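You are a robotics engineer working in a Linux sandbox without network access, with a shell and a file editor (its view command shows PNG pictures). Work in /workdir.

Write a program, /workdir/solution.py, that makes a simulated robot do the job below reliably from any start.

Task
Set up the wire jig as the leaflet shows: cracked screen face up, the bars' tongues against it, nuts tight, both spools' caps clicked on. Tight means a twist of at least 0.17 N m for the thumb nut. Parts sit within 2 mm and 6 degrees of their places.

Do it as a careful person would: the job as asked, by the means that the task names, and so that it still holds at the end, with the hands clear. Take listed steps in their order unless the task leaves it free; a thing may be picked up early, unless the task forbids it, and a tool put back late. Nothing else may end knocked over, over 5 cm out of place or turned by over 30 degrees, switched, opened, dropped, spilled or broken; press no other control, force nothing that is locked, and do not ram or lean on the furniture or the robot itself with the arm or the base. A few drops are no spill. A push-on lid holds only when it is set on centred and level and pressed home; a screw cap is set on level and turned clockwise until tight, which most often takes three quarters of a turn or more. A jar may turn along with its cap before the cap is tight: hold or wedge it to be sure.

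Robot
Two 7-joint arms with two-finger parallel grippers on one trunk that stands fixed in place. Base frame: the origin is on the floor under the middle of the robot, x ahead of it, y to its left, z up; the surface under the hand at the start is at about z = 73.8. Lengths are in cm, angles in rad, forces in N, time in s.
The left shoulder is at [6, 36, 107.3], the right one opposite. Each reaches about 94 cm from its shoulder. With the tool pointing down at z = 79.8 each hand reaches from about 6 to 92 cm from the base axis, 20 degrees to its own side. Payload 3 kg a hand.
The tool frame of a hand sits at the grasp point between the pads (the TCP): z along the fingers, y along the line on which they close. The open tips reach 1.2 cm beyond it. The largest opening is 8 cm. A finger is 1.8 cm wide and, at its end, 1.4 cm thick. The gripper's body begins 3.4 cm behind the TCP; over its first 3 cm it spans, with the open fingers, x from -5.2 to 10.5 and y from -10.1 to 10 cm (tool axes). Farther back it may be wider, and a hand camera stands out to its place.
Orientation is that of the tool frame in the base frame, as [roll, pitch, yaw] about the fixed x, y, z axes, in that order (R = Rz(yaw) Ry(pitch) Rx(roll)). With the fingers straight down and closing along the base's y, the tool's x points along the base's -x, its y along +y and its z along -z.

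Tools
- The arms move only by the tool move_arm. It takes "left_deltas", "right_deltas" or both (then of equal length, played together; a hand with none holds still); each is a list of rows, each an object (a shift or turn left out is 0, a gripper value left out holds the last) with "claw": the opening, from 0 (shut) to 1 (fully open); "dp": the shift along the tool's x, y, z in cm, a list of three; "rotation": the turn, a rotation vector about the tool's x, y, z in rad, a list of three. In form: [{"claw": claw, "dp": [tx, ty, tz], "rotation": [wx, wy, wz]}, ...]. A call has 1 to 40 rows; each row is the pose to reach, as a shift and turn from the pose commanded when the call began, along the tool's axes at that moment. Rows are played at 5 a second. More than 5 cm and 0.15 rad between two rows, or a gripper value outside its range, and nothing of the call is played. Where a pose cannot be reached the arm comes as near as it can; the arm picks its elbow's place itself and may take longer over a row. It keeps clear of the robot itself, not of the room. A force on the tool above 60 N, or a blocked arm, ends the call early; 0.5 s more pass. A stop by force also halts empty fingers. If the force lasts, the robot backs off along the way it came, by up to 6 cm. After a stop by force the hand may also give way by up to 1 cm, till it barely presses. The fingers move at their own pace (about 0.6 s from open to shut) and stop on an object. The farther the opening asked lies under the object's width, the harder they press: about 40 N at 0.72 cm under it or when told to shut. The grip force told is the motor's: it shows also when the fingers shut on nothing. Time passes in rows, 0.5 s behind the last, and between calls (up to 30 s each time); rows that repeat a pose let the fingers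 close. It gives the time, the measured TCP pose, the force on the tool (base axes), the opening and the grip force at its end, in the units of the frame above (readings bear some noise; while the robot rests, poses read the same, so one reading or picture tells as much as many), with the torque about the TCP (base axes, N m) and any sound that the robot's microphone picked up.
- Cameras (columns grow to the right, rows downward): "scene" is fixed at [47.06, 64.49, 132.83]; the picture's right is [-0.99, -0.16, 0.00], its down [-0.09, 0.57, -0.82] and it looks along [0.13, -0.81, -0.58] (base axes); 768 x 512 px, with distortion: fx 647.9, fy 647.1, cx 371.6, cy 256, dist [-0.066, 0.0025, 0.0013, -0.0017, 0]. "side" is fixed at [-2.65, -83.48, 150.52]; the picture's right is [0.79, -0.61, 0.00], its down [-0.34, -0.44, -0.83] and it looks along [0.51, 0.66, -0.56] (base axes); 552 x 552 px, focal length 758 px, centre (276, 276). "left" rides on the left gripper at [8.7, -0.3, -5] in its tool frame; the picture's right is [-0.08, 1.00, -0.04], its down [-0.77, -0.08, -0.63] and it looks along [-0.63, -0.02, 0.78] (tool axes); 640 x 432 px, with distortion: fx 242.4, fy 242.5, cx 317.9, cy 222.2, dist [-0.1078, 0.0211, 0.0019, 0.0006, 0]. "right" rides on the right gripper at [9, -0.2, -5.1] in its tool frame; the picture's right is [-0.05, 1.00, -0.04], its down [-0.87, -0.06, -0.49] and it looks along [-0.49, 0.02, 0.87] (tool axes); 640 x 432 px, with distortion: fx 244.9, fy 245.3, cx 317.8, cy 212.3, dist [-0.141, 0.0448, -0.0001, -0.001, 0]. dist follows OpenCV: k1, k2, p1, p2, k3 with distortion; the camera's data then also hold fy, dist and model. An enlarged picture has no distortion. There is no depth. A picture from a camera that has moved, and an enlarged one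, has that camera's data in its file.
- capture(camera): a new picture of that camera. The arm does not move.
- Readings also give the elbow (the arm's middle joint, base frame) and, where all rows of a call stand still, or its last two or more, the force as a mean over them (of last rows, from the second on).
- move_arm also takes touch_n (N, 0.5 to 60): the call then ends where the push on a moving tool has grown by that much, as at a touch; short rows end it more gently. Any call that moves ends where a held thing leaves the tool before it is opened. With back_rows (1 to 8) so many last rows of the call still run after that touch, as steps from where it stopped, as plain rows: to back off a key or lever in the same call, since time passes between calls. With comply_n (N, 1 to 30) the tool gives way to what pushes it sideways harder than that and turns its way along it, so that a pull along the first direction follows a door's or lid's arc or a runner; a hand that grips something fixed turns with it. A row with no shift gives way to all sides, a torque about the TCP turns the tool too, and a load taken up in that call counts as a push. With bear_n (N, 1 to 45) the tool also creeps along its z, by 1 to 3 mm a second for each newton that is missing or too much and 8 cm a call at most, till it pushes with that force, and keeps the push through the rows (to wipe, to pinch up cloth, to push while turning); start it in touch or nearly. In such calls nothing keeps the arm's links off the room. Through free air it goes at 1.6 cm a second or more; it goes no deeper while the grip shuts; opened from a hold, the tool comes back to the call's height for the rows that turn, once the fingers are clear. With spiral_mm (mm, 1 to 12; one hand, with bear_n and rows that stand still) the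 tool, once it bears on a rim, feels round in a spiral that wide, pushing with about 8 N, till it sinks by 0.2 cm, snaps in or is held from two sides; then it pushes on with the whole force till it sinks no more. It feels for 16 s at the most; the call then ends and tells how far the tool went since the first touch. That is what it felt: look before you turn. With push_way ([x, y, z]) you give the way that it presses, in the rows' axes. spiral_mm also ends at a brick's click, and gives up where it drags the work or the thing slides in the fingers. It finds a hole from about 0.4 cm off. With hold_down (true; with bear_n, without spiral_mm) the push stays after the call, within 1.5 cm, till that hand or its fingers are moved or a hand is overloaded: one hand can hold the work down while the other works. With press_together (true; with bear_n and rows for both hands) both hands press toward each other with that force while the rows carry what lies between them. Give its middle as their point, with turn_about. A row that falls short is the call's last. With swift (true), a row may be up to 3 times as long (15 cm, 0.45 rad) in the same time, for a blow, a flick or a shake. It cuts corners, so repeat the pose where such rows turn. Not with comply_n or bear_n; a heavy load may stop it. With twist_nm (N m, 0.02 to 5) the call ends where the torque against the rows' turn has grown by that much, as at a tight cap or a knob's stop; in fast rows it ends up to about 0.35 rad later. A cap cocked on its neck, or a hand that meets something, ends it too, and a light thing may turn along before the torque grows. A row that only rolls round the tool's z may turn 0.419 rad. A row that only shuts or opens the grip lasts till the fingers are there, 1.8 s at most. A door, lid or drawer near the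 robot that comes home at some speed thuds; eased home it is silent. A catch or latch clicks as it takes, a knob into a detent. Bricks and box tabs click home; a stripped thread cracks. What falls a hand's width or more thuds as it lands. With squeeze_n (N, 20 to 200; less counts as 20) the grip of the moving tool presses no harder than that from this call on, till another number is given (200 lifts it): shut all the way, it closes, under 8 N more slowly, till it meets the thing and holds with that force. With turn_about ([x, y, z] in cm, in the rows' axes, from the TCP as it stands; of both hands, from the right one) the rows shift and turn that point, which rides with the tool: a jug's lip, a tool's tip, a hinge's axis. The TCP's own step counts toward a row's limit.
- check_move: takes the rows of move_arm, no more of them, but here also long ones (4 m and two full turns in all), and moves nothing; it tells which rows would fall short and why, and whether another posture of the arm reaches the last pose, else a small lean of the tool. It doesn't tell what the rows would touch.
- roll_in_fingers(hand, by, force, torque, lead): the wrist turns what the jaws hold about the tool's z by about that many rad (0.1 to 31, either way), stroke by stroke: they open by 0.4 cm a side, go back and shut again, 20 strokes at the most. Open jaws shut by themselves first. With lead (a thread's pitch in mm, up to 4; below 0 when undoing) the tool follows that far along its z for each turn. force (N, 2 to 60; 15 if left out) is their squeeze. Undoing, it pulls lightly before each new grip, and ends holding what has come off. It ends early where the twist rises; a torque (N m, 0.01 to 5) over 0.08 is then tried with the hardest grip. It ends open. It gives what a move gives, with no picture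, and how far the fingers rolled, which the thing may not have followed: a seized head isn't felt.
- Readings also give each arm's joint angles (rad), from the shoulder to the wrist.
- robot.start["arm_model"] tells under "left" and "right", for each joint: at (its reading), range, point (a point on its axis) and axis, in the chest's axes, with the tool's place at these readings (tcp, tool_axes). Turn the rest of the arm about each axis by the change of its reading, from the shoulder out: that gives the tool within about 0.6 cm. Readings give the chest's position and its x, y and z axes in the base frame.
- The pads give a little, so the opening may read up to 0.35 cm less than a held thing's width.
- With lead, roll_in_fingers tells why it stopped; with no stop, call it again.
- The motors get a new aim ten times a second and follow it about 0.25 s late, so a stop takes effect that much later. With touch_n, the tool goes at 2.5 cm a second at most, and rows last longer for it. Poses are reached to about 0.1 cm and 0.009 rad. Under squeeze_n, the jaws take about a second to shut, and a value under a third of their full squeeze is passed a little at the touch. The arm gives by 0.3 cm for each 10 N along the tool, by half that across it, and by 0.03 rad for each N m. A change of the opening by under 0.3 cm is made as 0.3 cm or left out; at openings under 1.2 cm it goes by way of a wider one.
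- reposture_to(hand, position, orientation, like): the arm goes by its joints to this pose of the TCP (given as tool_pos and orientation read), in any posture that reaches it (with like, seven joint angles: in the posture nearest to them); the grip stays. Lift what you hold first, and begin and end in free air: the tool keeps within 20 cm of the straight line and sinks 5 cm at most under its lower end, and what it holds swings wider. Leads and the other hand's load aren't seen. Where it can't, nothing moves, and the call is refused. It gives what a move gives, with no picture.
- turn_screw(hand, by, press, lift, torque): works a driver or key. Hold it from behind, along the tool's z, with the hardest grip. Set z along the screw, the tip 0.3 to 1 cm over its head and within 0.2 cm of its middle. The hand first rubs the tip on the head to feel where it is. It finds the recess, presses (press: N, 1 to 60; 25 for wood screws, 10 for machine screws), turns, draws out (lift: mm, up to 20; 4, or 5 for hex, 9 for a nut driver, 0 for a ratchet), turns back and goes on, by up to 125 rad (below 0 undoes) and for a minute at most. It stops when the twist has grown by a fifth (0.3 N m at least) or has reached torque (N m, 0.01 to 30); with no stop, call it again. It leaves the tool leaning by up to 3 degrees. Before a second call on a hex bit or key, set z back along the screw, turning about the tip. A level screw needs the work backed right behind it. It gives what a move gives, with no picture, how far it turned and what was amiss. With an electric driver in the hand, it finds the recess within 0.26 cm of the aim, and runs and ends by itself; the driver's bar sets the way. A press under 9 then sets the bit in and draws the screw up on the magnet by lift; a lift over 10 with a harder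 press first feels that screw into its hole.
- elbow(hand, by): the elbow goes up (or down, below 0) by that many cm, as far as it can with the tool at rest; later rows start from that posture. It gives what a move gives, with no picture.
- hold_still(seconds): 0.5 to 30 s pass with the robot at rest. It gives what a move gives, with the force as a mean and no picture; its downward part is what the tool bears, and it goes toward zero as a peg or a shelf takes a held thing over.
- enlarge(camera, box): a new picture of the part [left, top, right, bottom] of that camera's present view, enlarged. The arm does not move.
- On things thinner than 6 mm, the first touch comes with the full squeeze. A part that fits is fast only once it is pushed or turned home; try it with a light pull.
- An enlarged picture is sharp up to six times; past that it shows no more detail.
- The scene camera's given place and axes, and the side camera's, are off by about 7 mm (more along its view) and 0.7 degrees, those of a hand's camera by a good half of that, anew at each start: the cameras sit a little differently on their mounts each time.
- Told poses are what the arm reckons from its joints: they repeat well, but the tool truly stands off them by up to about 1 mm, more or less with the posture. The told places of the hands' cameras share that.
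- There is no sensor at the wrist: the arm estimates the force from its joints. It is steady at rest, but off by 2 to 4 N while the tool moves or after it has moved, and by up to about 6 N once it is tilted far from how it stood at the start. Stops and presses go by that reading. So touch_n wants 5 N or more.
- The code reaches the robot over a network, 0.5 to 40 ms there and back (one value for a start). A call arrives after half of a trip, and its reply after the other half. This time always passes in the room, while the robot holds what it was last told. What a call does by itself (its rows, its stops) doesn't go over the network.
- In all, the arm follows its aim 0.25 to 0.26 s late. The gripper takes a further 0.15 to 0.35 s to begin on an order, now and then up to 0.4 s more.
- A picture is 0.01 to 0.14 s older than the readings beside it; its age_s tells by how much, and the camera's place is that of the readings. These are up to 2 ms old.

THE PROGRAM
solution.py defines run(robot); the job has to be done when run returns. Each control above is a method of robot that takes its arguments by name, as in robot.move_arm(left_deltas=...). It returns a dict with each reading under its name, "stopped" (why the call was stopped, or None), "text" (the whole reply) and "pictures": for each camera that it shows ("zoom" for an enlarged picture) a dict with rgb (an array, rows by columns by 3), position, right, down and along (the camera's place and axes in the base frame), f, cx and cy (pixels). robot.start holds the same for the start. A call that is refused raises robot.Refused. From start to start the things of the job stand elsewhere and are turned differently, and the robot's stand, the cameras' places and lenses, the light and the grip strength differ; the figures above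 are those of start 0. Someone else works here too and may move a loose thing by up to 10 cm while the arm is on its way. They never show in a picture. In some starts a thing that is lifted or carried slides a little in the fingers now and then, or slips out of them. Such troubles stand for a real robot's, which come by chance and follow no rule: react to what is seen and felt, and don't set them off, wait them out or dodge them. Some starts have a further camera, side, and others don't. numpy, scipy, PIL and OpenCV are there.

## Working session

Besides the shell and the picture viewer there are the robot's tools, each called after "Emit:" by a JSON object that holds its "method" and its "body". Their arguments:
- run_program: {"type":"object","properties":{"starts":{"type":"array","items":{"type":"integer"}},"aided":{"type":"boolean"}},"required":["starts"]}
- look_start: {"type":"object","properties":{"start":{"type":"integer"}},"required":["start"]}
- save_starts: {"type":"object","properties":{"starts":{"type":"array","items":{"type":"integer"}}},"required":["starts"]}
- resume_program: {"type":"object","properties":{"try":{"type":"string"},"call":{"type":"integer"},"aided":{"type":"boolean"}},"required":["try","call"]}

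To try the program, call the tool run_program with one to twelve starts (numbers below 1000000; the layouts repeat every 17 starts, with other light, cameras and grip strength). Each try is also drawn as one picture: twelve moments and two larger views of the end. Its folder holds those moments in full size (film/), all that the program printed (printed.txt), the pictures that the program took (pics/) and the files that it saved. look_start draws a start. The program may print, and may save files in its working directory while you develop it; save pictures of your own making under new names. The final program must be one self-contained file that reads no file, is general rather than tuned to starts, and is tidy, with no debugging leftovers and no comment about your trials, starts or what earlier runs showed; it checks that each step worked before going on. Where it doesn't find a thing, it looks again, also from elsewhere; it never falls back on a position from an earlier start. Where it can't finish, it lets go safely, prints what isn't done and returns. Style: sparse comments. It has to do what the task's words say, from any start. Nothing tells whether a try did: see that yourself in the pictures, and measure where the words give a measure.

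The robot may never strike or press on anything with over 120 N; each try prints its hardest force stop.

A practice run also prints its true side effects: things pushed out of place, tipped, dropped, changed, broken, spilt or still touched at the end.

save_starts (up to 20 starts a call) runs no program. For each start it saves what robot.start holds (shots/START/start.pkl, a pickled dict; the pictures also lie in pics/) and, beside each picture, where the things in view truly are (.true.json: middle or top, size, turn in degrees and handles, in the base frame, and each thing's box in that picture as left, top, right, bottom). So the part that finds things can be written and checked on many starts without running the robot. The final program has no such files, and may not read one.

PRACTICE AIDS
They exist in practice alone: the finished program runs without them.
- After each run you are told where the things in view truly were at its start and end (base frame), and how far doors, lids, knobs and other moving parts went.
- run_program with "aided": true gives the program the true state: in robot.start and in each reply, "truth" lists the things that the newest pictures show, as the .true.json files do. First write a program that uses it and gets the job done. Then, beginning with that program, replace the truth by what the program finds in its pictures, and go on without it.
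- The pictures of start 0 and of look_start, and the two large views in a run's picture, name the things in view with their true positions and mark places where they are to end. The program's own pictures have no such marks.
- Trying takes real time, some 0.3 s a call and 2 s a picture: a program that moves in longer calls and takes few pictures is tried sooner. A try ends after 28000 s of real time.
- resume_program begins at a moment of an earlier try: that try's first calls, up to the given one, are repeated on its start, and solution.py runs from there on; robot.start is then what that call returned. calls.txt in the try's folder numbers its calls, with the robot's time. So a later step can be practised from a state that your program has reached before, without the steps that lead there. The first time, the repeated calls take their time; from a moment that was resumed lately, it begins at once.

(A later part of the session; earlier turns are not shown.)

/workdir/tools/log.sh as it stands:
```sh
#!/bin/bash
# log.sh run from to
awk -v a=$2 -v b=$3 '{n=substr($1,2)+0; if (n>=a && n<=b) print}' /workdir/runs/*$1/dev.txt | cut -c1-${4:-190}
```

View /workdir/tmp/a.png

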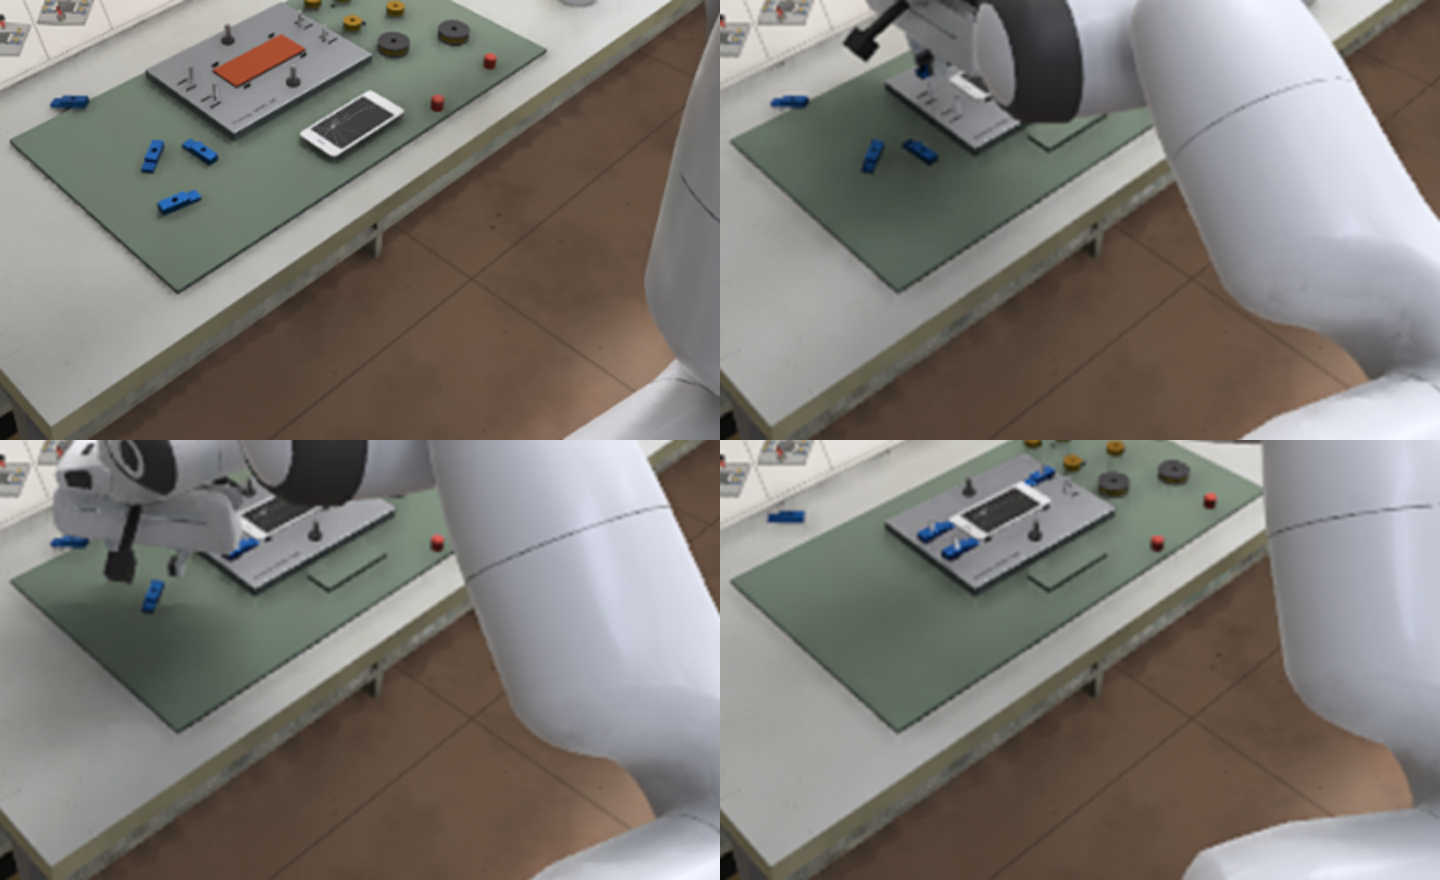

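```bash
cd /workdir && grep -n "sits cracked screen" runs/030_start*/dev.txt runs/029_start*/dev.txt | cut -c1-150; tools/log.sh 030_start1711 76 100 170
```

```text
runs/030_start14/dev.txt:79:[81]    sits cracked screen 1.0 [-0.061  0.011  0.052] [-0.  0.  0.]
runs/030_start14/dev.txt:118:[135]    sits cracked screen 1.0 [-0.088  0.043  0.051] [0.2 0.1 0.2]
runs/030_start14/dev.txt:727:[688]    sits cracked screen 1.0 [-0.056  0.062  0.045] [-0.   0.1 -0.2]
runs/030_start1704/dev.txt:55:[81]    sits cracked screen 1.0 [-0.099  0.038  0.043] [ 0.1 -0.  -0. ]
runs/030_start1704/dev.txt:618:[598]    sits cracked screen 1.0 [0.021 0.027 0.044] [ 0.1 -0.1 -0. ]
runs/030_start1704/dev.txt:737:[697]    sits cracked screen 0.99 [ 0.016 -0.004  0.059] [ 0.1 -0.  -0.1]
runs/030_start1705/dev.txt:67:[93]    sits cracked screen 0.92 [0.065 0.03  0.067] [-0.1  0.1 -0.2]
runs/030_start1705/dev.txt:643:[636]    sits cracked screen 0.98 [0.033 0.009 0.057] [-0.   0.1  0.1]
runs/030_start1706/dev.txt:53:[79]    sits cracked screen 0.93 [0.057 0.032 0.059] [-0.  0. -0.]
runs/030_start1706/dev.txt:542:[567]    sits cracked screen 1.0 [0.02  0.024 0.025] [ 0.  -0.1 -0.1]
runs/030_start1706/dev.txt:675:[664]    sits cracked screen 1.0 [0.01  0.03  0.031] [0.  0.  0.2]
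runs/030_start1708/dev.txt:53:[79]    sits cracked screen 0.93 [0.026 0.001 0.056] [ 0.1  0.1 -0.1]
runs/030_start1708/dev.txt:654:[562]    sits cracked screen 0.99 [-0.024  0.024  0.036] [-0.  -0.1  0. ]
runs/030_start1710/dev.txt:55:[81]    sits cracked screen 1.0 [-0.086 -0.047  0.042] [-0.   0.3 -0. ]
runs/030_start1710/dev.txt:165:[190]    sits cracked screen 0.96 [ 0.298 -0.001  0.038] [0.  0.3 0.3]
runs/030_start1710/dev.txt:168:[193]    sits cracked screen 1.0 [0.303 0.007 0.032] [0.3 0.2 0.4]
runs/030_start1710/dev.txt:195:[220]    sits cracked screen 0.92 [-0.056  0.019  0.121] [0.1 0.6 0.3]
runs/030_start1710/dev.txt:243:[280]    sits cracked screen 1.0 [-0.064  0.027  0.102] [0.3 0.8 0.3]
runs/030_start1710/dev.txt:547:[588]    sits cracked screen 1.0 [-0.097  0.051  0.101] [0.2 0.8 0.1]
runs/030_start1710/dev.txt:724:[773]    sits cracked screen 0.99 [-0.149  0.002  0.113] [ 0.1  0.5 -0.4]
runs/030_start1710/dev.txt:727:[776]    sits cracked screen 0.98 [-0.15   0.004  0.109] [-0.1  0.5 -0.5]
runs/030_start1710/dev.txt:749:[798]    sits cracked screen 0.91 [0.15  0.105 0.153] [ 0.9 -0.9  0.1]
runs/030_start1710/dev.txt:752:[801]    sits cracked screen 0.99 [0.14  0.096 0.183] [ 1.4 -0.8 -0. ]
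runs/030_start1710/dev.txt:766:[825]    sits cracked screen 1.0 [0.148 0.101 0.182] [ 1.6 -0.5  0.1]
runs/030_start1710/dev.txt:769:[828]    sits cracked screen 0.92 [0.145 0.084 0.157] [ 1.  -0.2 -0.2]
runs/030_start1710/dev.txt:793:[852]    sits cracked screen 0.92 [-0.017 -0.036  0.087] [-0.1  0.3  0.2]
runs/030_start1710/dev.txt:825:[884]    sits cracked screen 1.0 [-0.033 -0.033  0.107] [0.2 0.4 0. ]
runs/030_start1711/dev.txt:53:[79]    sits cracked screen 0.94 [0.128 0.043 0.047] [ 0.  -0.1  0. ]
runs/030_start1711/dev.txt:56:[82]    sits cracked screen 0.99 [0.127 0.041 0.041] [-0.  -0.2  0. ]
runs/030_start1711/dev.txt:72:[108]    sits cracked screen 0.99 [0.124 0.041 0.044] [-0.  -0.1  0. ]
runs/030_start1711/dev.txt:75:[111]    sits cracked screen 1.0 [0.115 0.049 0.054] [ 0.  -0.2 -0.2]
runs/030_start1711/dev.txt:94:[130]    sits cracked screen 0.93 [-0.004 -0.019  0.043] [ 0.  -0.1 -0. ]
runs/030_start1711/dev.txt:606:[619]    sits cracked screen 1.0 [0.028 0.023 0.048] [0.1 0.2 0.2]
runs/030_start1712/dev.txt:67:[93]    sits cracked screen 0.91 [0.014 0.047 0.066] [-0. -0. -0.]
runs/030_start1712/dev.txt:613:[615]    sits cracked screen 1.0 [ 0.024 -0.045  0.045] [-0.   0.2 -0.1]
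runs/030_start1713/dev.txt:55:[81]    sits cracked screen 0.97 [ 0.046 -0.033  0.056] [-0.1  0.  -0.1]
runs/030_start1713/dev.txt:611:[579]    sits cracked screen 1.0 [ 0.036 -0.006  0.066] [ 0.1 -0.1 -0. ]
runs/030_start1713/dev.txt:742:[663]    sits cracked screen 0.99 [ 0.037 -0.004  0.066] [ 0.1 -0.1 -0. ]
runs/030_start1714/dev.txt:79:[81]    sits cracked screen 1.0 [-0.037  0.009  0.057] [0.1 0.  0. ]
runs/030_start1714/dev.txt:190:[207]    sits cracked screen 1.0 [-0.009  0.043  0.056] [0.  0.1 0.1]
runs/030_start1714/dev.txt:233:[248]    sits cracked screen 1.0 [-0.007  0.045  0.057] [0.  0.1 0.1]
runs/030_start1714/dev.txt:276:[289]    sits cracked screen 0.99 [-0.013  0.041  0.051] [0.  0.1 0.1]
runs/030_start1714/dev.txt:317:[328]    sits cracked screen 1.0 [-0.014  0.041  0.048] [ 0.2 -0.1  0.2]
runs/030_start1714/dev.txt:360:[370]    sits cracked screen 1.0 [-0.012  0.042  0.052] [0.  0.1 0.1]
runs/030_start1714/dev.txt:406:[414]    sits cracked screen 0.99 [-0.015  0.041  0.047] [0.  0.1 0.1]
runs/030_start1714/dev.txt:447:[453]    sits cracked screen 1.0 [-0.013  0.041  0.049] [ 0.2 -0.   0.2]
runs/030_start1715/dev.txt:53:[79]    sits cracked screen 0.96 [0.025 0.032 0.045] [ 0.  -0.  -0.1]
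runs/030_start1715/dev.txt:619:[611]    sits cracked screen 0.99 [ 0.12  -0.031  0.064] [ 0.1 -0.1  0.3]
runs/030_start1715/dev.txt:622:[614]    sits cracked screen 0.99 [ 0.129 -0.042  0.04 ] [ 0.1 -0.1  0.4]
runs/030_start1715/dev.txt:641:[633]    sits cracked screen 0.95 [0.056 0.008 0.029] [ 0.  -0.   0.4]
runs/030_start1715/dev.txt:644:[636]    sits cracked screen 0.99 [0.035 0.007 0.035] [ 0.1 -0.1  0.3]
runs/030_start1716/dev.txt:55:[81]    sits cracked screen 1.0 [-0.008  0.037  0.04 ] [ 0.   0.1 -0.1]
runs/030_start1716/dev.txt:563:[545]    sits cracked screen 0.96 [0.006 0.049 0.019] [-0.1 -0.1  0.1]
runs/029_start14/dev.txt:79:[81]    sits cracked screen 1.0 [-0.147  0.045  0.054] [ 0.   0.1 -0. ]
runs/029_start14/dev.txt:82:[84]    sits cracked screen 1.0 [-0.157  0.046  0.045] [0.1 0.2 0.2]
runs/029_start14/dev.txt:100:[113]    sits cracked screen 1.0 [-0.159  0.049  0.044] [0.1 0.2 0.2]
runs/029_start14/dev.txt:103:[116]    sits cracked screen 0.91 [-0.147  0.053  0.071] [-0.1  0.3 -0.1]
runs/029_start14/dev.txt:134:[135]    sits cracked screen 1.0 [-0.095  0.04   0.054] [-0.   0.1  0. ]
runs/029_start14/dev.txt:1027:[990]    sits cracked screen 1.0 [0.014 0.034 0.05 ] [ 0.2 -0.   0.3]
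runs/029_start14/dev.txt:1124:[1073]    sits cracked screen 1.0 [0.009 0.041 0.025] [0.  0.1 0.3]
runs/029_start16/dev.txt:55:[81]    sits cracked screen 0.99 [0.011 0.027 0.046] [-0.1  0.1  0. ]
runs/029_start16/dev.txt:152:[183]    sits cracked screen 0.98 [0.01  0.032 0.043] [-0.1  0.2  0. ]
runs/029_start16/dev.txt:183:[225]    sits cracked screen 0.96 [0.019 0.026 0.05 ] [-0.  -0.1 -0.1]
runs/029_start16/dev.txt:214:[267]    sits cracked screen 0.98 [0.009 0.031 0.041] [-0.1  0.1  0. ]
runs/029_start16/dev.txt:245:[309]    sits cracked screen 0.96 [0.017 0.025 0.051] [-0.  -0.1 -0.1]
runs/029_start16/dev.txt:278:[353]    sits cracked screen 0.97 [0.018 0.026 0.051] [-0.  -0.1 -0.1]
runs/029_start16/dev.txt:309:[395]    sits cracked screen 0.98 [0.01  0.032 0.042] [-0.1  0.2  0. ]
runs/029_start16/dev.txt:366:[463]    sits cracked screen 0.98 [0.01  0.032 0.041] [-0.1  0.2  0. ]
runs/029_start16/dev.txt:866:[908]    sits cracked screen 0.97 [-0.026  0.021  0.052] [-0.1  0.2  0.2]
runs/029_start1700/dev.txt:55:[81]    sits cracked screen 1.0 [-0.036 -0.049  0.048] [-0.   0.1  0. ]
runs/029_start1700/dev.txt:123:[161]    sits cracked screen 0.88 [ 0.011 -0.042  0.056] [0.1 0.1 0.1]
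runs/029_start1700/dev.txt:645:[657]    sits cracked screen 1.0 [-0.016 -0.036  0.05 ] [-0.   0.1  0.2]
runs/029_start1701/dev.txt:55:[81]    sits cracked screen 0.97 [-0.11   0.036  0.045] [-0.   0.1 -0. ]
runs/029_start1701/dev.txt:275:[307]    sits cracked screen 1.0 [0.009 0.039 0.039] [ 0.1 -0.2 -0. ]
runs/029_start1701/dev.txt:636:[659]    sits cracked screen 0.99 [0.011 0.006 0.059] [ 0.1 -0.2  0. ]
runs/029_start1702/dev.txt:65:[91]    sits cracked screen 0.97 [-0.078  0.027  0.042] [ 0.   0.1 -0.2]
runs/029_start1702/dev.txt:565:[576]    sits cracked screen 0.95 [0.029 0.041 0.036] [ 0.  -0.1  0.1]
runs/029_start1703/dev.txt:53:[79]    sits cracked screen 0.92 [-0.023  0.026  0.074] [ 0.   0.2 -0.2]
runs/029_start1703/dev.txt:614:[598]    sits cracked screen 0.97 [-0.022  0.015  0.058] [-0.1 -0.1 -0.2]
runs/029_start1707/dev.txt:65:[91]    sits cracked screen 1.0 [-0.06  -0.046  0.043] [ 0.   0.2 -0. ]
runs/029_start1707/dev.txt:635:[607]    sits cracked screen 1.0 [-0.    -0.021  0.056] [0.  0.1 0.1]
runs/029_start1709/dev.txt:57:[84]    sits cracked screen 1.0 [-0.109  0.036  0.051] [-0.1 -0.   0. ]
runs/029_start1709/dev.txt:397:[402]    sits cracked screen 0.99 [0.015 0.016 0.046] [-0.   0.   0.1]
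runs/029_start1709/dev.txt:765:[672]    sits cracked screen 1.0 [0.059 0.006 0.08 ] [-0.1  0.1  0. ]
runs/029_start5/dev.txt:69:[105]    sits cracked screen 0.28 [-0.175  0.251 -0.101] [-0.   0.6 -0. ]
runs/029_start5/dev.txt:72:[108]    sits cracked screen 0.37 [-0.298  0.005 -0.2  ] [-2.3  1.1  0.5]
runs/029_start5/dev.txt:95:[141]    sits cracked screen 0.33 [-0.307  0.011 -0.249] [-3.   1.5  0.7]
runs/029_start5/dev.txt:98:[144]    sits cracked screen 0.27 [-0.232 -0.03   0.004] [-0.9 -0.8  0.3]
runs/029_start5/dev.txt:119:[165]    sits cracked screen 0.94 [0.09  0.044 0.078] [ 0.   0.1 -0. ]
runs/029_start5/dev.txt:679:[704]    sits cracked screen 0.96 [-0.018 -0.029  0.024] [-0.1 -0.1 -0.1]
runs/029_start6/dev.txt:53:[79]    sits cracked screen 0.95 [0.017 0.039 0.05 ] [ 0.  -0.1 -0.1]
runs/029_start6/dev.txt:720:[686]    sits cracked screen 1.0 [-0.013 -0.047  0.059] [0.  0.1 0.2]
[76] let_go/set_gap L2 t 150.4 [65.69, 20.89, 77.82] F [1.0, -1.4, 0.4] T 0.2 g 6.51 0.0 J 0.1 0.7 0.1 -1.1 
[77] rise/move L1 t 151.3 [65.66, 20.94, 81.3] F [1.4, 0.8, 1.0] T -0.04 g 6.51 0.0 J 0.1 0.6 0.1 -1.1 
[79]    fit ['plate'] 0.95 [65.617 20.972 76.362] d [-0.029 -0.003  0.002] r [-0.  -0.1  0. ]
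[79]    sits cracked screen 0.94 [0.128 0.043 0.047] [ 0.  -0.1  0. ]
[80] travel/move L5 t 155.3 [65.64, 20.95, 80.76] F [0.1, 1.0, 0.6] T 0.22 g 7.6 0.1 J 0.1 0.6 0.2 -1.4 
[82]    fit ['plate'] 0.89 [65.616 20.98  76.398] d [-0.001  0.008  0.038] r [ 0. -0. -0.]
[82]    sits cracked screen 0.99 [0.127 0.041 0.041] [-0.  -0.2  0. ]
[82] PRINT Trouble: the screen does not sit right
[84] let_go/set_gap L2 t 159.6 [65.63, 20.96, 80.74] F [-0.2, 0.7, 1.0] T 0.22 g 8.0 0.1 J 0.1 0.6 0.2 -1.5 
[85] rise/move L1 t 160.4 [65.6, 20.96, 84.16] F [1.5, 0.3, 1.1] T 0.09 g 8.0 0.1 J 0.0 0.5 0.2 -1.5 
[86] travel/move L18 t 164.5 [60.81, 20.36, 103.93] F [1.0, -1.1, -0.8] T -0.06 g 8.0 0.0 J 0.2 0.2 0.0 0.3 
[89]    fit ['plate'] 0.82 [65.584 20.995 76.34 ] d [-0.01   0.    -0.019] r [ 0.  0. -0.]
[90] travel/move L7 t 169.9 [59.63, 38.35, 103.9] F [0.7, -2.0, -0.8] T -0.09 g 8.0 0.1 J 0.1 0.1 -0.1 0.1 
[94] travel/move L8 t 173.3 [62.3, 16.45, 103.93] F [0.3, -0.5, 1.0] T 0.14 g 8.0 0.0 J 0.3 0.3 0.1 0.4 
[98] rise/move L1 t 175.2 [62.29, 16.48, 103.94] F [0.2, -0.4, 0.9] T 0.13 g 8.0 0.1 J 0.3 0.3 0.1 0.4 
[99] park/move L10 t 177.7 [39.99, 47.98, 107.98] F [0.4, -0.6, 1.1] T -0.03 g 8.0 0.1 J -0.0 -0.6 -0.3 -0.2 
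[100] travel/move R15 t 181.4 [65.24, -5.59, 103.78] F [0.3, -0.9, 0.5] T 0.13 g 7.96 0.0 J 0.5 0.6 -0.1 0.3 
```

```bash
cd /workdir; tools/log.sh 030_start1711 64 77 170; tools/log.sh 029_start14 66 81 170;  tools/log.sh 030_start1704 66 81 170
```

```text
[64] straddle/move L1 t 135.8 [50.23, 19.52, 78.84] F [1.2, -1.3, 1.5] T 0.24 g 6.55 0.0 J 0.2 0.4 0.1 -1.2 
[65] <genexpr>/feel L6 touch_n=8 t 137.6 [50.26, 19.48, 76.83] F [2.2, -0.1, 1.9] T 0.28 g 6.55 0.0 J 0.2 0.4 0.1 -1.2 
[66] pick/set_gap L2 squeeze_n=20 t 139.3 [50.25, 19.48, 76.83] F [1.6, -0.5, 1.5] T 0.26 g 5.62 18.3 J 0.2 0.4 0.1 -1.2 
[67] travel/move L7 t 141.4 [65.71, 21.03, 79.08] F [1.2, 1.2, -0.4] T 0.11 g 5.62 17.8 J 0.1 0.6 0.1 -1.1 
[69]    fit ['screen'] 0.95 [65.612 20.99  77.965] d [-0.043  0.027 -0.021] r [ 0.  -0.1  0.1]
[69]    fit ['plate'] 0.82 [65.615 20.953 76.371] d [-0.009 -0.02   0.011] r [ 0. -0. -0.]
[70] insert/move L1 t 143.4 [65.68, 20.89, 78.51] F [-0.7, 0.1, 0.2] T 0.19 g 5.62 18.1 J 0.1 0.6 0.1 -1.1 
[72]    fit ['screen'] 0.93 [65.661 20.887 77.37 ] d [-0.002 -0.003 -0.005] r [ 0.  -0.1 -0. ]
[72]    fit ['plate'] 0.91 [65.646 20.975 76.377] d [0.031 0.021 0.017] r [ 0. -0. -0.]
[73] insert/move L1 t 145.5 [65.71, 21.02, 78.37] F [-1.1, -1.0, 0.8] T 0.28 g 5.62 17.9 J 0.1 0.7 0.1 -1.1 
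[74] insert/feel L5 touch_n=8 t 147.4 [65.71, 20.9, 77.9] F [0.7, -1.8, 0.7] T 0.19 g 5.62 18.1 J 0.1 0.7 0.1 -1.1 stopped in row 5 (left hand): touch
[75] insert/bed_in L6 t 149.1 [65.72, 20.87, 77.9] F [-1.4, -1.6, 4.2] T 0.1 g 5.62 18.2 J 0.1 0.7 0.1 -1.1 
[76] let_go/set_gap L2 t 150.4 [65.69, 20.89, 77.82] F [1.0, -1.4, 0.4] T 0.2 g 6.51 0.0 J 0.1 0.7 0.1 -1.1 
[77] rise/move L1 t 151.3 [65.66, 20.94, 81.3] F [1.4, 0.8, 1.0] T -0.04 g 6.51 0.0 J 0.1 0.6 0.1 -1.1 
[66] straddle/move R1 t 141.2 [63.91, -4.9, 77.97] F [0.5, 0.4, 1.7] T -0.11 g 6.55 0.2 J 0.3 0.7 0.2 -1.4 
[67] <genexpr>/feel R5 touch_n=8 t 142.7 [63.89, -4.91, 75.96] F [0.7, 1.4, 1.5] T -0.08 g 6.55 0.1 J 0.3 0.8 0.2 -1.4 
[68] pick/set_gap R2 squeeze_n=20 t 144.2 [63.92, -4.93, 75.99] F [0.4, 0.5, 0.6] T -0.02 g 5.6 18.6 J 0.3 0.8 0.2 -1.4 
[69] travel/move R7 t 146.2 [79.71, -4.81, 78.27] F [0.0, -0.6, 0.6] T -0.1 g 5.6 19.1 J 0.3 1.2 0.1 -1.3 
[71]    fit ['screen'] 0.77 [79.755 -1.546 77.108] d [-0.01  -0.145 -0.016] r [ 0.1  0.1 -0.3]
[71]    fit ['screen'] 0.83 [79.757 -1.6   77.126] d [-0.011 -0.584 -0.11 ] r [ 0.   0.1 -0.2]
[71]    fit ['screen'] 0.80 [79.757 -1.59  77.122] d [-0.01  -0.685  0.271] r [ 0.   0.1 -0.2]
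[71]    fit ['screen'] 0.84 [79.757 -1.609 77.128] d [-0.008 -0.209  0.004] r [ 0.   0.1 -0.2]
[71]    fit ['screen'] 0.41 [79.741 -1.046 76.657] d [-0.024  0.243 -0.083] r [ 0.6  0.  -0.1]
[71]    fit ['screen'] 0.62 [79.753 -1.784 77.12 ] d [-0.009  0.001  0.108] r [ 0.4  0.1 -0.3]
[71]    fit ['screen'] 0.30 [79.758 -1.75  76.546] d [-0.004 -0.077 -0.082] r [3.  0.4 0.5]
[71]    fit ['plate'] 0.75 [79.728 -1.438 75.566] d [-0.001 -0.026  0.036] r [ 0.   0.  -0.1]
[72] insert/move R1 t 148.5 [79.63, -4.66, 77.57] F [2.0, -0.1, 0.6] T -0.07 g 5.6 18.9 J 0.3 1.2 0.1 -1.3 
[74]    fit ['screen'] 0.84 [79.691 -1.455 76.546] d [ 0.001 -0.006  0.001] r [-0. -0. -0.]
[74]    fit ['screen'] 0.85 [79.691 -1.446 76.544] d [-0.002 -0.38  -0.113] r [-0. -0. -0.]
[74]    fit ['screen'] 0.86 [79.691 -1.437 76.541] d [-0.002 -0.483  0.268] r [-0. -0. -0.]
[74]    fit ['screen'] 0.84 [79.691 -1.455 76.546] d [ 0.001 -0.006  0.001] r [-0. -0. -0.]
[74]    fit ['screen'] 0.47 [79.691 -1.796 76.537] d [ 0.001 -0.458  0.376] r [ 0.6  0.1 -0. ]
[74]    fit ['screen'] 0.51 [79.69  -1.989 76.532] d [ 0.003 -0.155  0.098] r [-0.3  0.2 -0. ]
[74]    fit ['screen'] 0.38 [79.674 -1.711 76.062] d [-0.013  0.011  0.012] r [ 0.2 -0.  -0. ]
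[74]    fit ['plate'] 0.67 [79.71  -1.428 75.569] d [-0.018  0.011  0.039] r [-0.  0. -0.]
[74]    fit ['plate'] 0.38 [79.534 -1.356 75.552] d [0.106 0.082 0.022] r [-0.  -0.1 -1.1]
[74]    fit ['plate'] 0.36 [79.875 -1.346 75.543] d [-0.153  0.092  0.013] r [-0.   0.1  1. ]
[74]    fit ['plate'] 0.25 [79.718 -1.702 75.598] d [-0.009  0.036  0.068] r [ 0.   0.  -0.1]
[74]    fit ['plate'] 0.26 [79.516 -1.812 75.473] d [ 0.088 -0.074 -0.057] r [-0.  -0.  -0.2]
[74]    fit ['plate'] 0.26 [79.927 -1.72  75.454] d [-0.101  0.019 -0.076] r [-0.   0.   0.4]
[74]    fit ['plate'] 0.60 [79.742 -1.349 75.548] d [ 0.014 -0.211  0.018] r [-0.   0.   0.2]
[74]    fit ['plate'] 0.41 [79.567 -1.267 75.508] d [ 0.139 -0.129 -0.022] r [ 0.  -0.1 -1. ]
[74]    fit ['plate'] 0.45 [79.854 -1.222 75.487] d [-0.174 -0.084 -0.043] r [0.1 0.  0.7]
[74]    fit ['plate'] 0.49 [79.731 -1.265 75.511] d [-0.108  0.177 -0.019] r [ 0.  -0.1  1. ]
[74]    fit ['plate'] 0.27 [79.792 -1.375 75.56 ] d [-0.158  0.074  0.03 ] r [ 0. -0.  1.]
[74]    fit ['plate'] 0.26 [80.205 -1.417 75.591] d [0.091 0.051 0.061] r [ 0.  -0.  -0.6]
[74]    fit ['plate'] 0.18 [80.142 -1.45  75.594] d [-0.137  0.045  0.064] r [ 0. -0.  1.]
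[75] insert/move R1 t 153.0 [79.74, -4.59, 77.39] F [1.3, -0.6, 0.4] T -0.06 g 5.6 18.5 J 0.3 1.2 0.1 -1.3 
[76] insert/feel R4 touch_n=8 t 154.3 [79.72, -4.55, 77.05] F [0.8, -0.1, 4.1] T -0.12 g 5.6 19.3 J 0.3 1.2 0.1 -1.3 
[77] insert/bed_in R6 t 156.1 [79.71, -4.59, 77.05] F [0.5, 0.3, 2.7] T -0.13 g 5.6 19.1 J 0.3 1.2 0.1 -1.3 
[78] let_go/set_gap R2 t 157.4 [79.71, -4.57, 76.86] F [1.2, -0.1, 0.8] T -0.07 g 6.5 0.1 J 0.3 1.2 0.1 -1.3 
[79] rise/move R1 t 158.1 [79.59, -4.61, 80.26] F [2.1, -0.2, -0.3] T 0.04 g 6.5 0.0 J 0.3 1.2 0.1 -1.3 
[81]    fit ['plate'] 0.79 [79.747 -1.431 75.556] d [ 0.036 -0.003  0.026] r [-0.  0.  0.]
[81]    sits cracked screen 1.0 [-0.147  0.045  0.054] [ 0.   0.1 -0. ]
[66] straddle/move R1 t 152.1 [56.98, -4.96, 79.15] F [-0.8, -1.1, -2.3] T 0.1 g 6.57 0.1 J 0.3 0.6 0.3 1.7 
[67] <genexpr>/feel R5 touch_n=8 t 153.7 [57.04, -4.92, 77.16] F [-1.4, -1.8, -0.6] T -0.14 g 6.57 0.1 J 0.3 0.7 0.3 1.7 
[68] pick/set_gap R2 squeeze_n=20 t 155.2 [57.06, -4.92, 77.16] F [-1.4, -1.9, -0.9] T -0.14 g 5.61 17.0 J 0.3 0.7 0.3 1.7 
[69] travel/move R24 t 160.6 [72.61, -7.19, 79.46] F [-0.2, -1.0, -1.6] T 0.05 g 5.61 17.6 J 0.1 1.0 0.5 -0.7 
[71]    fit ['screen'] 0.98 [72.427 -7.234 78.146] d [ 0.014 -0.02   0.025] r [ 0.1  0.  -0.1]
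[71]    fit ['plate'] 0.88 [72.437 -7.223 76.544] d [ 0.016  0.04  -0.026] r [-0. -0.  0.]
[72] insert/move R1 t 162.7 [72.58, -7.22, 78.8] F [-0.2, -0.4, -1.0] T 0.05 g 5.61 17.7 J 0.1 1.0 0.5 -0.7 
[74]    fit ['screen'] 0.98 [72.445 -7.229 77.54 ] d [ 0.003 -0.001  0.005] r [-0.  0.  0.]
[74]    fit ['plate'] 0.91 [72.457 -7.208 76.547] d [ 0.02   0.014 -0.023] r [ 0. -0.  0.]
[75] insert/move R1 t 164.8 [72.65, -7.19, 78.57] F [-0.1, -1.1, -0.9] T -0.08 g 5.61 17.1 J 0.1 1.1 0.5 -0.7 
[76] insert/feel R5 touch_n=8 t 166.6 [72.64, -7.14, 78.22] F [0.1, -1.6, -0.2] T -0.14 g 5.61 17.5 J 0.1 1.1 0.5 -0.7 stopped in row 5 (right hand): touch
[77] insert/bed_in R6 t 168.4 [72.65, -7.1, 78.22] F [-0.5, -1.6, 3.5] T -0.15 g 5.61 17.3 J 0.1 1.1 0.5 -0.7 
[78] let_go/set_gap R2 t 169.7 [72.61, -7.17, 78.05] F [0.0, -1.2, -0.6] T 0.01 g 6.51 0.0 J 0.1 1.1 0.5 -0.7 
[79] rise/move R1 t 170.5 [72.6, -7.13, 81.52] F [0.2, 0.0, -2.3] T 0.11 g 6.51 0.1 J 0.1 1.0 0.5 -0.7 
[81]    fit ['plate'] 0.94 [72.437 -7.246 76.567] d [-0.021 -0.038 -0.003] r [-0.  -0.1 -0. ]
[81]    sits cracked screen 1.0 [-0.099  0.038  0.043] [ 0.1 -0.  -0. ]
```

```bash
cd /workdir && tools/log.sh 030_start1710 84 170 200 | grep -v "fit \['plate'\] 0.[0-6]" | cut -c1-175 | head -90
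```

```text
[84] travel/move L17 t 165.6 [61.06, 11.36, 80.19] F [2.6, 1.3, 0.5] T 0.13 g 4.29 0.1 J 0.3 0.6 0.1 0.8 
[86]    part bar 0.97 [61.249 11.412 75.112] d [ 0.081  0.033 -0.024] r [-0.   0.3 -0. ] slope 0 1.8
[86] PLAN bar 1.6 left pitch 0 slopes 0 0 w 1.3 at [61.249 11.412 75.112] to [71.082  1.609 76.548]
[87] straddle/move L1 t 172.8 [61.22, 11.46, 78.73] F [1.7, 2.3, -0.4] T -0.03 g 2.21 0.1 J 0.3 0.6 0.1 0.8 
[88] <genexpr>/feel L6 touch_n=8 t 174.5 [61.19, 11.46, 76.72] F [1.8, 1.5, -0.4] T 0.16 g 2.21 0.1 J 0.3 0.7 0.1 0.8 
[89] pick/set_gap L2 squeeze_n=40 t 175.6 [61.19, 11.46, 76.73] F [2.1, 1.2, -0.2] T 0.14 g 1.31 29.8 J 0.3 0.7 0.1 0.8 
[90] travel/move L18 t 179.7 [71.05, 1.66, 81.69] F [1.6, 1.1, 0.0] T 0.01 g 1.31 30.0 J 0.2 1.0 0.4 -1.0 
[92]    fit ['bar'] 0.90 [71.067  1.615 80.087] d [ 0.052 -0.003  0.052] r [-0.1  0.3 -0. ]
[92]    fit ['plate'] 0.82 [68.091 -7.066 76.546] d [0.064 0.05  0.026] r [ 0.  -0.  -0.1]
[93] insert/move L1 t 181.8 [71.02, 1.66, 81.03] F [2.4, 0.6, -1.3] T 0.09 g 1.31 29.9 J 0.2 1.0 0.4 -1.0 
[95]    fit ['bar'] 0.87 [71.066  1.643 79.421] d [ 0.004 -0.008 -0.005] r [-0.1  0.2  0. ]
[95]    fit ['plate'] 0.83 [68.096 -7.047 76.542] d [0.005 0.019 0.022] r [ 0. -0.  0.]
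[96] insert/move L1 t 183.7 [71.11, 1.7, 80.77] F [1.4, 0.4, -1.6] T 0.21 g 1.31 30.5 J 0.2 1.0 0.4 -1.0 
[97] insert/feel L4 touch_n=6 t 185.0 [71.08, 1.72, 80.03] F [1.9, -0.7, -0.4] T 0.11 g 1.31 30.0 J 0.2 1.0 0.4 -1.0 
[98] insert/feel L12 touch_n=8 t 187.9 [71.09, 1.75, 78.1] F [0.1, -1.4, 4.4] T 0.03 g 1.31 30.1 J 0.2 1.0 0.4 -1.0 
[99] insert/bed_in L6 t 189.6 [71.09, 1.72, 78.1] F [2.4, 1.8, 1.7] T 0.13 g 1.31 30.1 J 0.2 1.0 0.4 -1.0 
[100] let_go/set_gap L2 t 190.4 [71.06, 1.66, 78.05] F [1.6, 0.7, -1.0] T 0.02 g 1.6 0.1 J 0.2 1.0 0.4 -1.0 stopped in row 1 (left hand): the force on the tool passed its limi
[101] rise/move L1 t 191.2 [71.02, 1.65, 81.53] F [0.9, 0.7, -1.0] T 0.15 g 1.6 0.0 J 0.2 1.0 0.4 -1.0  stops so far: 1, the hardest at 60 N stops so far
[103]    fit ['plate'] 0.90 [68.043 -7.038 76.537] d [-0.053  0.009  0.017] r [ 0.  -0.   0.3]
[103]    sits far left bar 0.89 [ 0.005  0.011 -0.006] [-0.2 -0.3 -0.4]
[104] travel/move L24 t 199.4 [76.49, 11.85, 80.36] F [3.4, 2.1, 0.0] T -0.12 g 4.32 0.1 J 0.4 1.0 -0.1 1.6  stops so far: 1, the hardest at 60 N stops so far
[106]    part bar 0.95 [76.421 11.729 75.15 ] d [-0.059 -0.045  0.019] r [0.1 0.3 0.1] slope 0 1.8
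[106] PLAN bar 2.0 left pitch 0 slopes 0 0 w 1.3 at [76.421 11.729 75.15 ] to [66.602  2.094 76.537]
[107] straddle/move L1 t 205.4 [76.42, 11.77, 78.78] F [2.3, 0.5, -2.0] T 0.01 g 2.21 0.0 J 0.4 1.0 -0.1 1.6  stops so far: 1, the hardest at 60 N stops so far
[108] <genexpr>/feel L6 touch_n=8 t 207.1 [76.44, 11.71, 76.73] F [1.4, 1.1, -0.9] T 0.23 g 2.21 0.0 J 0.4 1.0 -0.1 1.6  stops so far: 1, the hardest at 60 N stops so far
[109] pick/set_gap L2 squeeze_n=40 t 208.8 [76.48, 11.73, 76.82] F [1.3, 0.6, -0.6] T 0.15 g 1.31 30.5 J 0.4 1.0 -0.1 1.6  stops so far: 1, the hardest at 60 N stops so far
[110] travel/move L25 t 214.4 [66.61, 1.98, 81.75] F [1.5, 1.2, 0.0] T 0.1 g 1.31 29.8 J 0.1 0.8 0.4 -0.9  stops so far: 1, the hardest at 60 N stops so far
[112]    fit ['bar'] 0.90 [66.629  2.122 79.959] d [ 0.038  0.08  -0.064] r [2.4 0.  0.4]
[112]    fit ['plate'] 0.80 [68.038 -7.051 76.497] d [-0.005 -0.012 -0.023] r [ 0. -0.  0.]
[113] insert/move L1 t 216.3 [66.53, 2.01, 81.2] F [1.3, 0.0, 0.1] T -0.07 g 1.31 29.7 J 0.1 0.8 0.5 -0.9  stops so far: 1, the hardest at 60 N stops so far
[115]    fit ['bar'] 0.84 [66.627  2.048 79.36 ] d [-0.004 -0.026 -0.018] r [-0.   0.1 -0. ]
[115]    fit ['bar'] 0.86 [66.626  2.028 79.346] d [ 0.029  0.353 -0.046] r [-0.1  0.1 -0. ]
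[115]    fit ['bar'] 0.86 [66.626  2.022 79.342] d [0.031 0.36  0.349] r [-0.2  0.1 -0. ]
[115]    fit ['bar'] 0.85 [66.626  2.035 79.351] d [-0.005 -0.038 -0.027] r [-0.1  0.1 -0. ]
[115]    fit ['bar'] 0.86 [66.627  2.027 79.345] d [-0.003 -0.033  0.367] r [-0.2  0.1 -0. ]
[115]    fit ['bar'] 0.85 [66.626  2.042 79.356] d [-0.04  -0.43  -0.008] r [-0.1  0.2 -0. ]
[115]    fit ['bar'] 0.29 [66.626  2.73  78.861] d [-0.038  0.272 -0.103] r [ 3.9  1.  -1.8]
[115]    fit ['plate'] 0.76 [68.053 -7.039 76.519] d [ 0.015  0.012 -0.001] r [ 0. -0. -0.]
[116] insert/move L1 t 218.3 [66.62, 2.15, 80.9] F [1.6, -0.8, 1.3] T 0.09 g 1.31 29.9 J 0.1 0.8 0.5 -0.9  stops so far: 1, the hardest at 60 N stops so far
[117] insert/feel L4 touch_n=6 t 219.6 [66.63, 2.1, 80.17] F [2.6, -0.2, -0.6] T -0.01 g 1.31 29.7 J 0.1 0.9 0.5 -0.9  stops so far: 1, the hardest at 60 N stops so far
[118] insert/feel L12 touch_n=8 t 222.9 [66.63, 2.14, 78.37] F [3.8, 0.4, -1.7] T 0.1 g 1.31 29.7 J 0.1 0.9 0.4 -0.9 stopped in row 12 (left hand): touch stops so far: 1, the 
[119] insert/bed_in L6 t 224.6 [66.65, 2.06, 78.35] F [1.5, 2.8, 3.4] T 0.08 g 1.31 30.0 J 0.1 0.9 0.4 -0.9  stops so far: 1, the hardest at 60 N stops so far
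[120] let_go/set_gap L2 t 226.2 [66.64, 2.05, 78.35] F [3.3, 0.0, -1.1] T 0.07 g 2.21 0.0 J 0.1 0.9 0.4 -0.9  stops so far: 1, the hardest at 60 N stops so far
[121] rise/move L1 t 227.0 [66.58, 2.05, 81.64] F [1.4, 1.8, -0.1] T 0.17 g 2.21 0.0 J 0.1 0.8 0.5 -0.9  stops so far: 1, the hardest at 60 N stops so far
[123]    fit ['plate'] 0.78 [68.043 -7.056 76.533] d [-0.01  -0.017  0.013] r [ 0. -0.  0.]
[123]    sits near left bar 0.81 [-0.003  0.028  0.074] [-0.4  0.7 -0.2]
[124] rise/move L6 t 254.8 [66.59, 2.04, 102.0] F [3.1, 1.6, -0.6] T 0.07 g 2.21 0.1 J 0.1 0.6 0.6 -1.0  stops so far: 1, the hardest at 60 N stops so far
[125] park/move L14 t 258.8 [39.93, 47.88, 107.92] F [2.9, 1.1, -0.1] T 0.01 g 2.21 0.1 J -0.5 -0.6 0.2 -0.4  stops so far: 1, the hardest at 60 N stops so far
[126] travel/move R20 t 264.1 [70.46, 11.0, 80.31] F [0.7, -1.9, 2.0] T 0.05 g 4.29 0.1 J 0.4 1.2 0.3 -0.9  stops so far: 1, the hardest at 60 N stops so far
[128]    part bar 0.99 [70.577 11.064 75.119] d [-0.043 -0.007 -0.007] r [0.1 0.  0.1] slope 0 1.8
[128] PLAN bar 4.1 right pitch -8 slopes 0 0 w 1.3 at [70.577 11.064 75.119] to [ 69.482 -16.188  76.533]
[129] straddle/move R1 t 271.9 [70.47, 10.92, 78.74] F [1.3, -2.2, -0.9] T 0.07 g 2.21 0.0 J 0.4 1.2 0.3 -0.9  stops so far: 1, the hardest at 60 N stops so far
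[130] <genexpr>/feel R5 touch_n=8 t 273.5 [70.43, 10.96, 76.7] F [0.4, -1.6, 1.9] T 0.04 g 2.21 0.2 J 0.4 1.2 0.3 -0.9  stops so far: 1, the hardest at 60 N stops so far
[131] pick/set_gap R2 squeeze_n=40 t 274.8 [70.46, 10.93, 76.7] F [1.1, -1.5, 0.0] T 0.08 g 1.31 29.7 J 0.4 1.2 0.3 -0.9  stops so far: 1, the hardest at 60 N stops so far
[132] travel/move R10 t 277.4 [69.38, -16.4, 81.6] F [1.5, -2.0, 0.5] T 0.0 g 1.31 30.0 J -0.0 0.7 0.3 -1.1  stops so far: 1, the hardest at 60 N stops so far
[134]    fit ['bar'] 0.91 [ 69.445 -16.304  80.078] d [-0.03  -0.066  0.029] r [ 0.1  0.1 -0.1]
[134]    fit ['plate'] 0.84 [67.95  -7.082 76.571] d [-0.093 -0.026  0.051] r [ 0. -0. -0.]
[135] insert/move R1 t 279.4 [69.31, -16.31, 81.08] F [1.1, -1.9, 1.3] T -0.09 g 1.31 30.2 J -0.0 0.7 0.3 -1.1  stops so far: 1, the hardest at 60 N stops so far
[137]    fit ['bar'] 0.83 [ 69.396 -16.264  79.558] d [-0.002 -0.048  0.024] r [-0.1 -0.   0. ]
[137]    fit ['bar'] 0.91 [ 69.394 -16.205  79.523] d [-0.038 -0.383 -0.065] r [0.5 0.2 0. ]
[137]    fit ['bar'] 0.92 [ 69.398 -16.169  79.501] d [-0.04 -0.4   0.31] r [ 0.5 -0.1  0. ]
[137]    fit ['bar'] 0.84 [ 69.395 -16.307  79.583] d [-0.003 -0.091  0.048] r [-0.2 -0.  -0. ]
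[137]    fit ['bar'] 0.91 [ 69.392 -16.222  79.533] d [-0.013 -0.058  0.394] r [ 0.4  0.4 -0. ]
[137]    fit ['bar'] 0.84 [ 69.395 -16.321  79.591] d [0.031 0.29  0.109] r [-0.3 -0.  -0. ]
[137]    fit ['bar'] 0.34 [ 69.367 -16.405  79.25 ] d [-0.003  0.154  0.164] r [-9.8  0.3  0.9]
[137]    fit ['plate'] 0.81 [67.97  -7.074 76.536] d [0.02  0.008 0.016] r [ 0. -0. -0.]
[138] insert/move R1 t 281.5 [69.32, -16.3, 80.84] F [-0.2, -2.2, 0.7] T 0.01 g 1.31 29.8 J -0.0 0.7 0.3 -1.1  stops so far: 1, the hardest at 60 N stops so far
[139] insert/feel R5 touch_n=6 t 283.0 [69.37, -16.3, 80.05] F [2.1, -0.7, 0.3] T 0.07 g 1.31 30.4 J -0.0 0.7 0.3 -1.1  stops so far: 1, the hardest at 60 N stops so far
[140] insert/feel R12 touch_n=8 t 285.3 [69.28, -16.3, 78.77] F [0.9, 2.1, 0.5] T -0.01 g 1.31 29.7 J -0.0 0.8 0.3 -1.1 stopped in row 9 (right hand): touch stops so far: 1, t
[141] insert/move R2 t 286.2 [69.32, -16.41, 80.94] F [1.3, -1.7, -0.2] T -0.03 g 1.31 29.8 J -0.0 0.7 0.3 -1.1  stops so far: 1, the hardest at 60 N stops so far
[143]    fit ['bar'] 0.95 [ 69.379 -16.256  79.446] d [-0.001 -0.004  0.003] r [ 0.  -0.1 -0. ]
[143]    fit ['plate'] 0.81 [67.97  -7.13  76.561] d [ 0.    -0.056  0.041] r [ 0.  -0.  -0.1]
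[144] insert/move R1 t 288.2 [69.3, -16.36, 80.85] F [0.1, -0.9, 0.8] T 0.0 g 1.31 30.0 J -0.0 0.7 0.3 -1.1  stops so far: 1, the hardest at 60 N stops so far
[145] insert/feel R4 touch_n=6 t 289.5 [69.29, -16.34, 80.1] F [0.7, -0.9, 0.7] T 0.13 g 1.31 30.1 J -0.0 0.7 0.3 -1.1  stops so far: 1, the hardest at 60 N stops so far
[146] insert/feel R12 touch_n=8 t 292.1 [69.28, -16.37, 78.79] F [0.2, 0.8, 1.8] T 0.08 g 1.31 30.5 J -0.0 0.8 0.3 -1.1 stopped in row 10 (right hand): touch stops so far: 1, 
[147] insert/move R2 t 293.0 [69.26, -16.37, 80.94] F [2.6, -1.4, -0.6] T -0.03 g 1.31 30.1 J -0.0 0.7 0.3 -1.1  stops so far: 1, the hardest at 60 N stops so far
[149]    fit ['bar'] 0.95 [ 69.356 -16.273  79.483] d [-0.003 -0.032  0.022] r [-0.3  0.2  0. ]
[149]    fit ['plate'] 0.83 [67.968 -7.157 76.553] d [-0.002 -0.027  0.033] r [ 0.  -0.  -0.1]
[150] insert/move R1 t 294.9 [69.26, -16.37, 80.77] F [2.2, -1.2, -0.1] T -0.02 g 1.31 30.2 J -0.0 0.7 0.3 -1.1  stops so far: 1, the hardest at 60 N stops so far
[151] insert/feel R4 touch_n=6 t 296.2 [69.36, -16.31, 80.02] F [2.3, -1.3, 2.0] T 0.1 g 1.31 29.6 J -0.0 0.7 0.3 -1.1  stops so far: 1, the hardest at 60 N stops so far
[152] insert/feel R13 touch_n=8 t 299.2 [69.34, -16.43, 78.75] F [1.7, 0.7, 2.5] T -0.11 g 1.31 29.8 J -0.0 0.8 0.3 -1.1 stopped in row 12 (right hand): touch stops so far: 1,
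[152] PRINT Trouble: the bar does not go down onto its seat
[154] rise/move R2 t 301.6 [69.28, -16.54, 82.73] F [1.5, -0.8, -0.9] T -0.03 g 1.31 30.1 J -0.0 0.7 0.3 -1.1  stops so far: 1, the hardest at 60 N stops so far
[155] travel/move R9 t 304.1 [50.94, 4.52, 78.68] F [2.2, -1.6, 0.8] T 0.03 g 1.31 29.7 J 0.4 0.6 0.3 -0.7  stops so far: 1, the hardest at 60 N stops so far
[156] lay_down/feel R8 touch_n=6 t 306.5 [50.98, 4.48, 76.72] F [2.0, -0.3, 2.5] T 0.01 g 1.31 30.1 J 0.4 0.7 0.3 -0.7 stopped in row 8 (right hand): touch stops so far: 1, th
[157] let_go/set_gap R2 t 307.9 [50.98, 4.48, 76.72] F [1.2, -0.9, 2.0] T -0.05 g 2.21 0.0 J 0.4 0.7 0.3 -0.7  stops so far: 1, the hardest at 60 N stops so far
[158] rise/move R1 t 308.6 [51.04, 4.5, 80.16] F [1.2, -0.8, -0.6] T 0.0 g 2.21 0.0 J 0.3 0.6 0.4 -0.7  stops so far: 1, the hardest at 60 N stops so far
[159] travel/move R16 t 312.3 [63.07, -6.46, 104.07] F [1.9, 0.6, -1.5] T -0.03 g 7.97 0.1 J 0.3 0.5 0.1 0.5  stops so far: 1, the hardest at 60 N stops so far
[162]    fit ['plate'] 0.89 [67.998 -7.187 76.539] d [ 0.02  -0.008  0.019] r [-0.  -0.  -0.1]
[163] travel/move R9 t 316.3 [61.7, -32.42, 104.05] F [0.3, 0.0, -0.5] T 0.0 g 7.97 0.1 J 0.1 0.2 -0.0 0.1  stops so far: 1, the hardest at 60 N stops so far
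```

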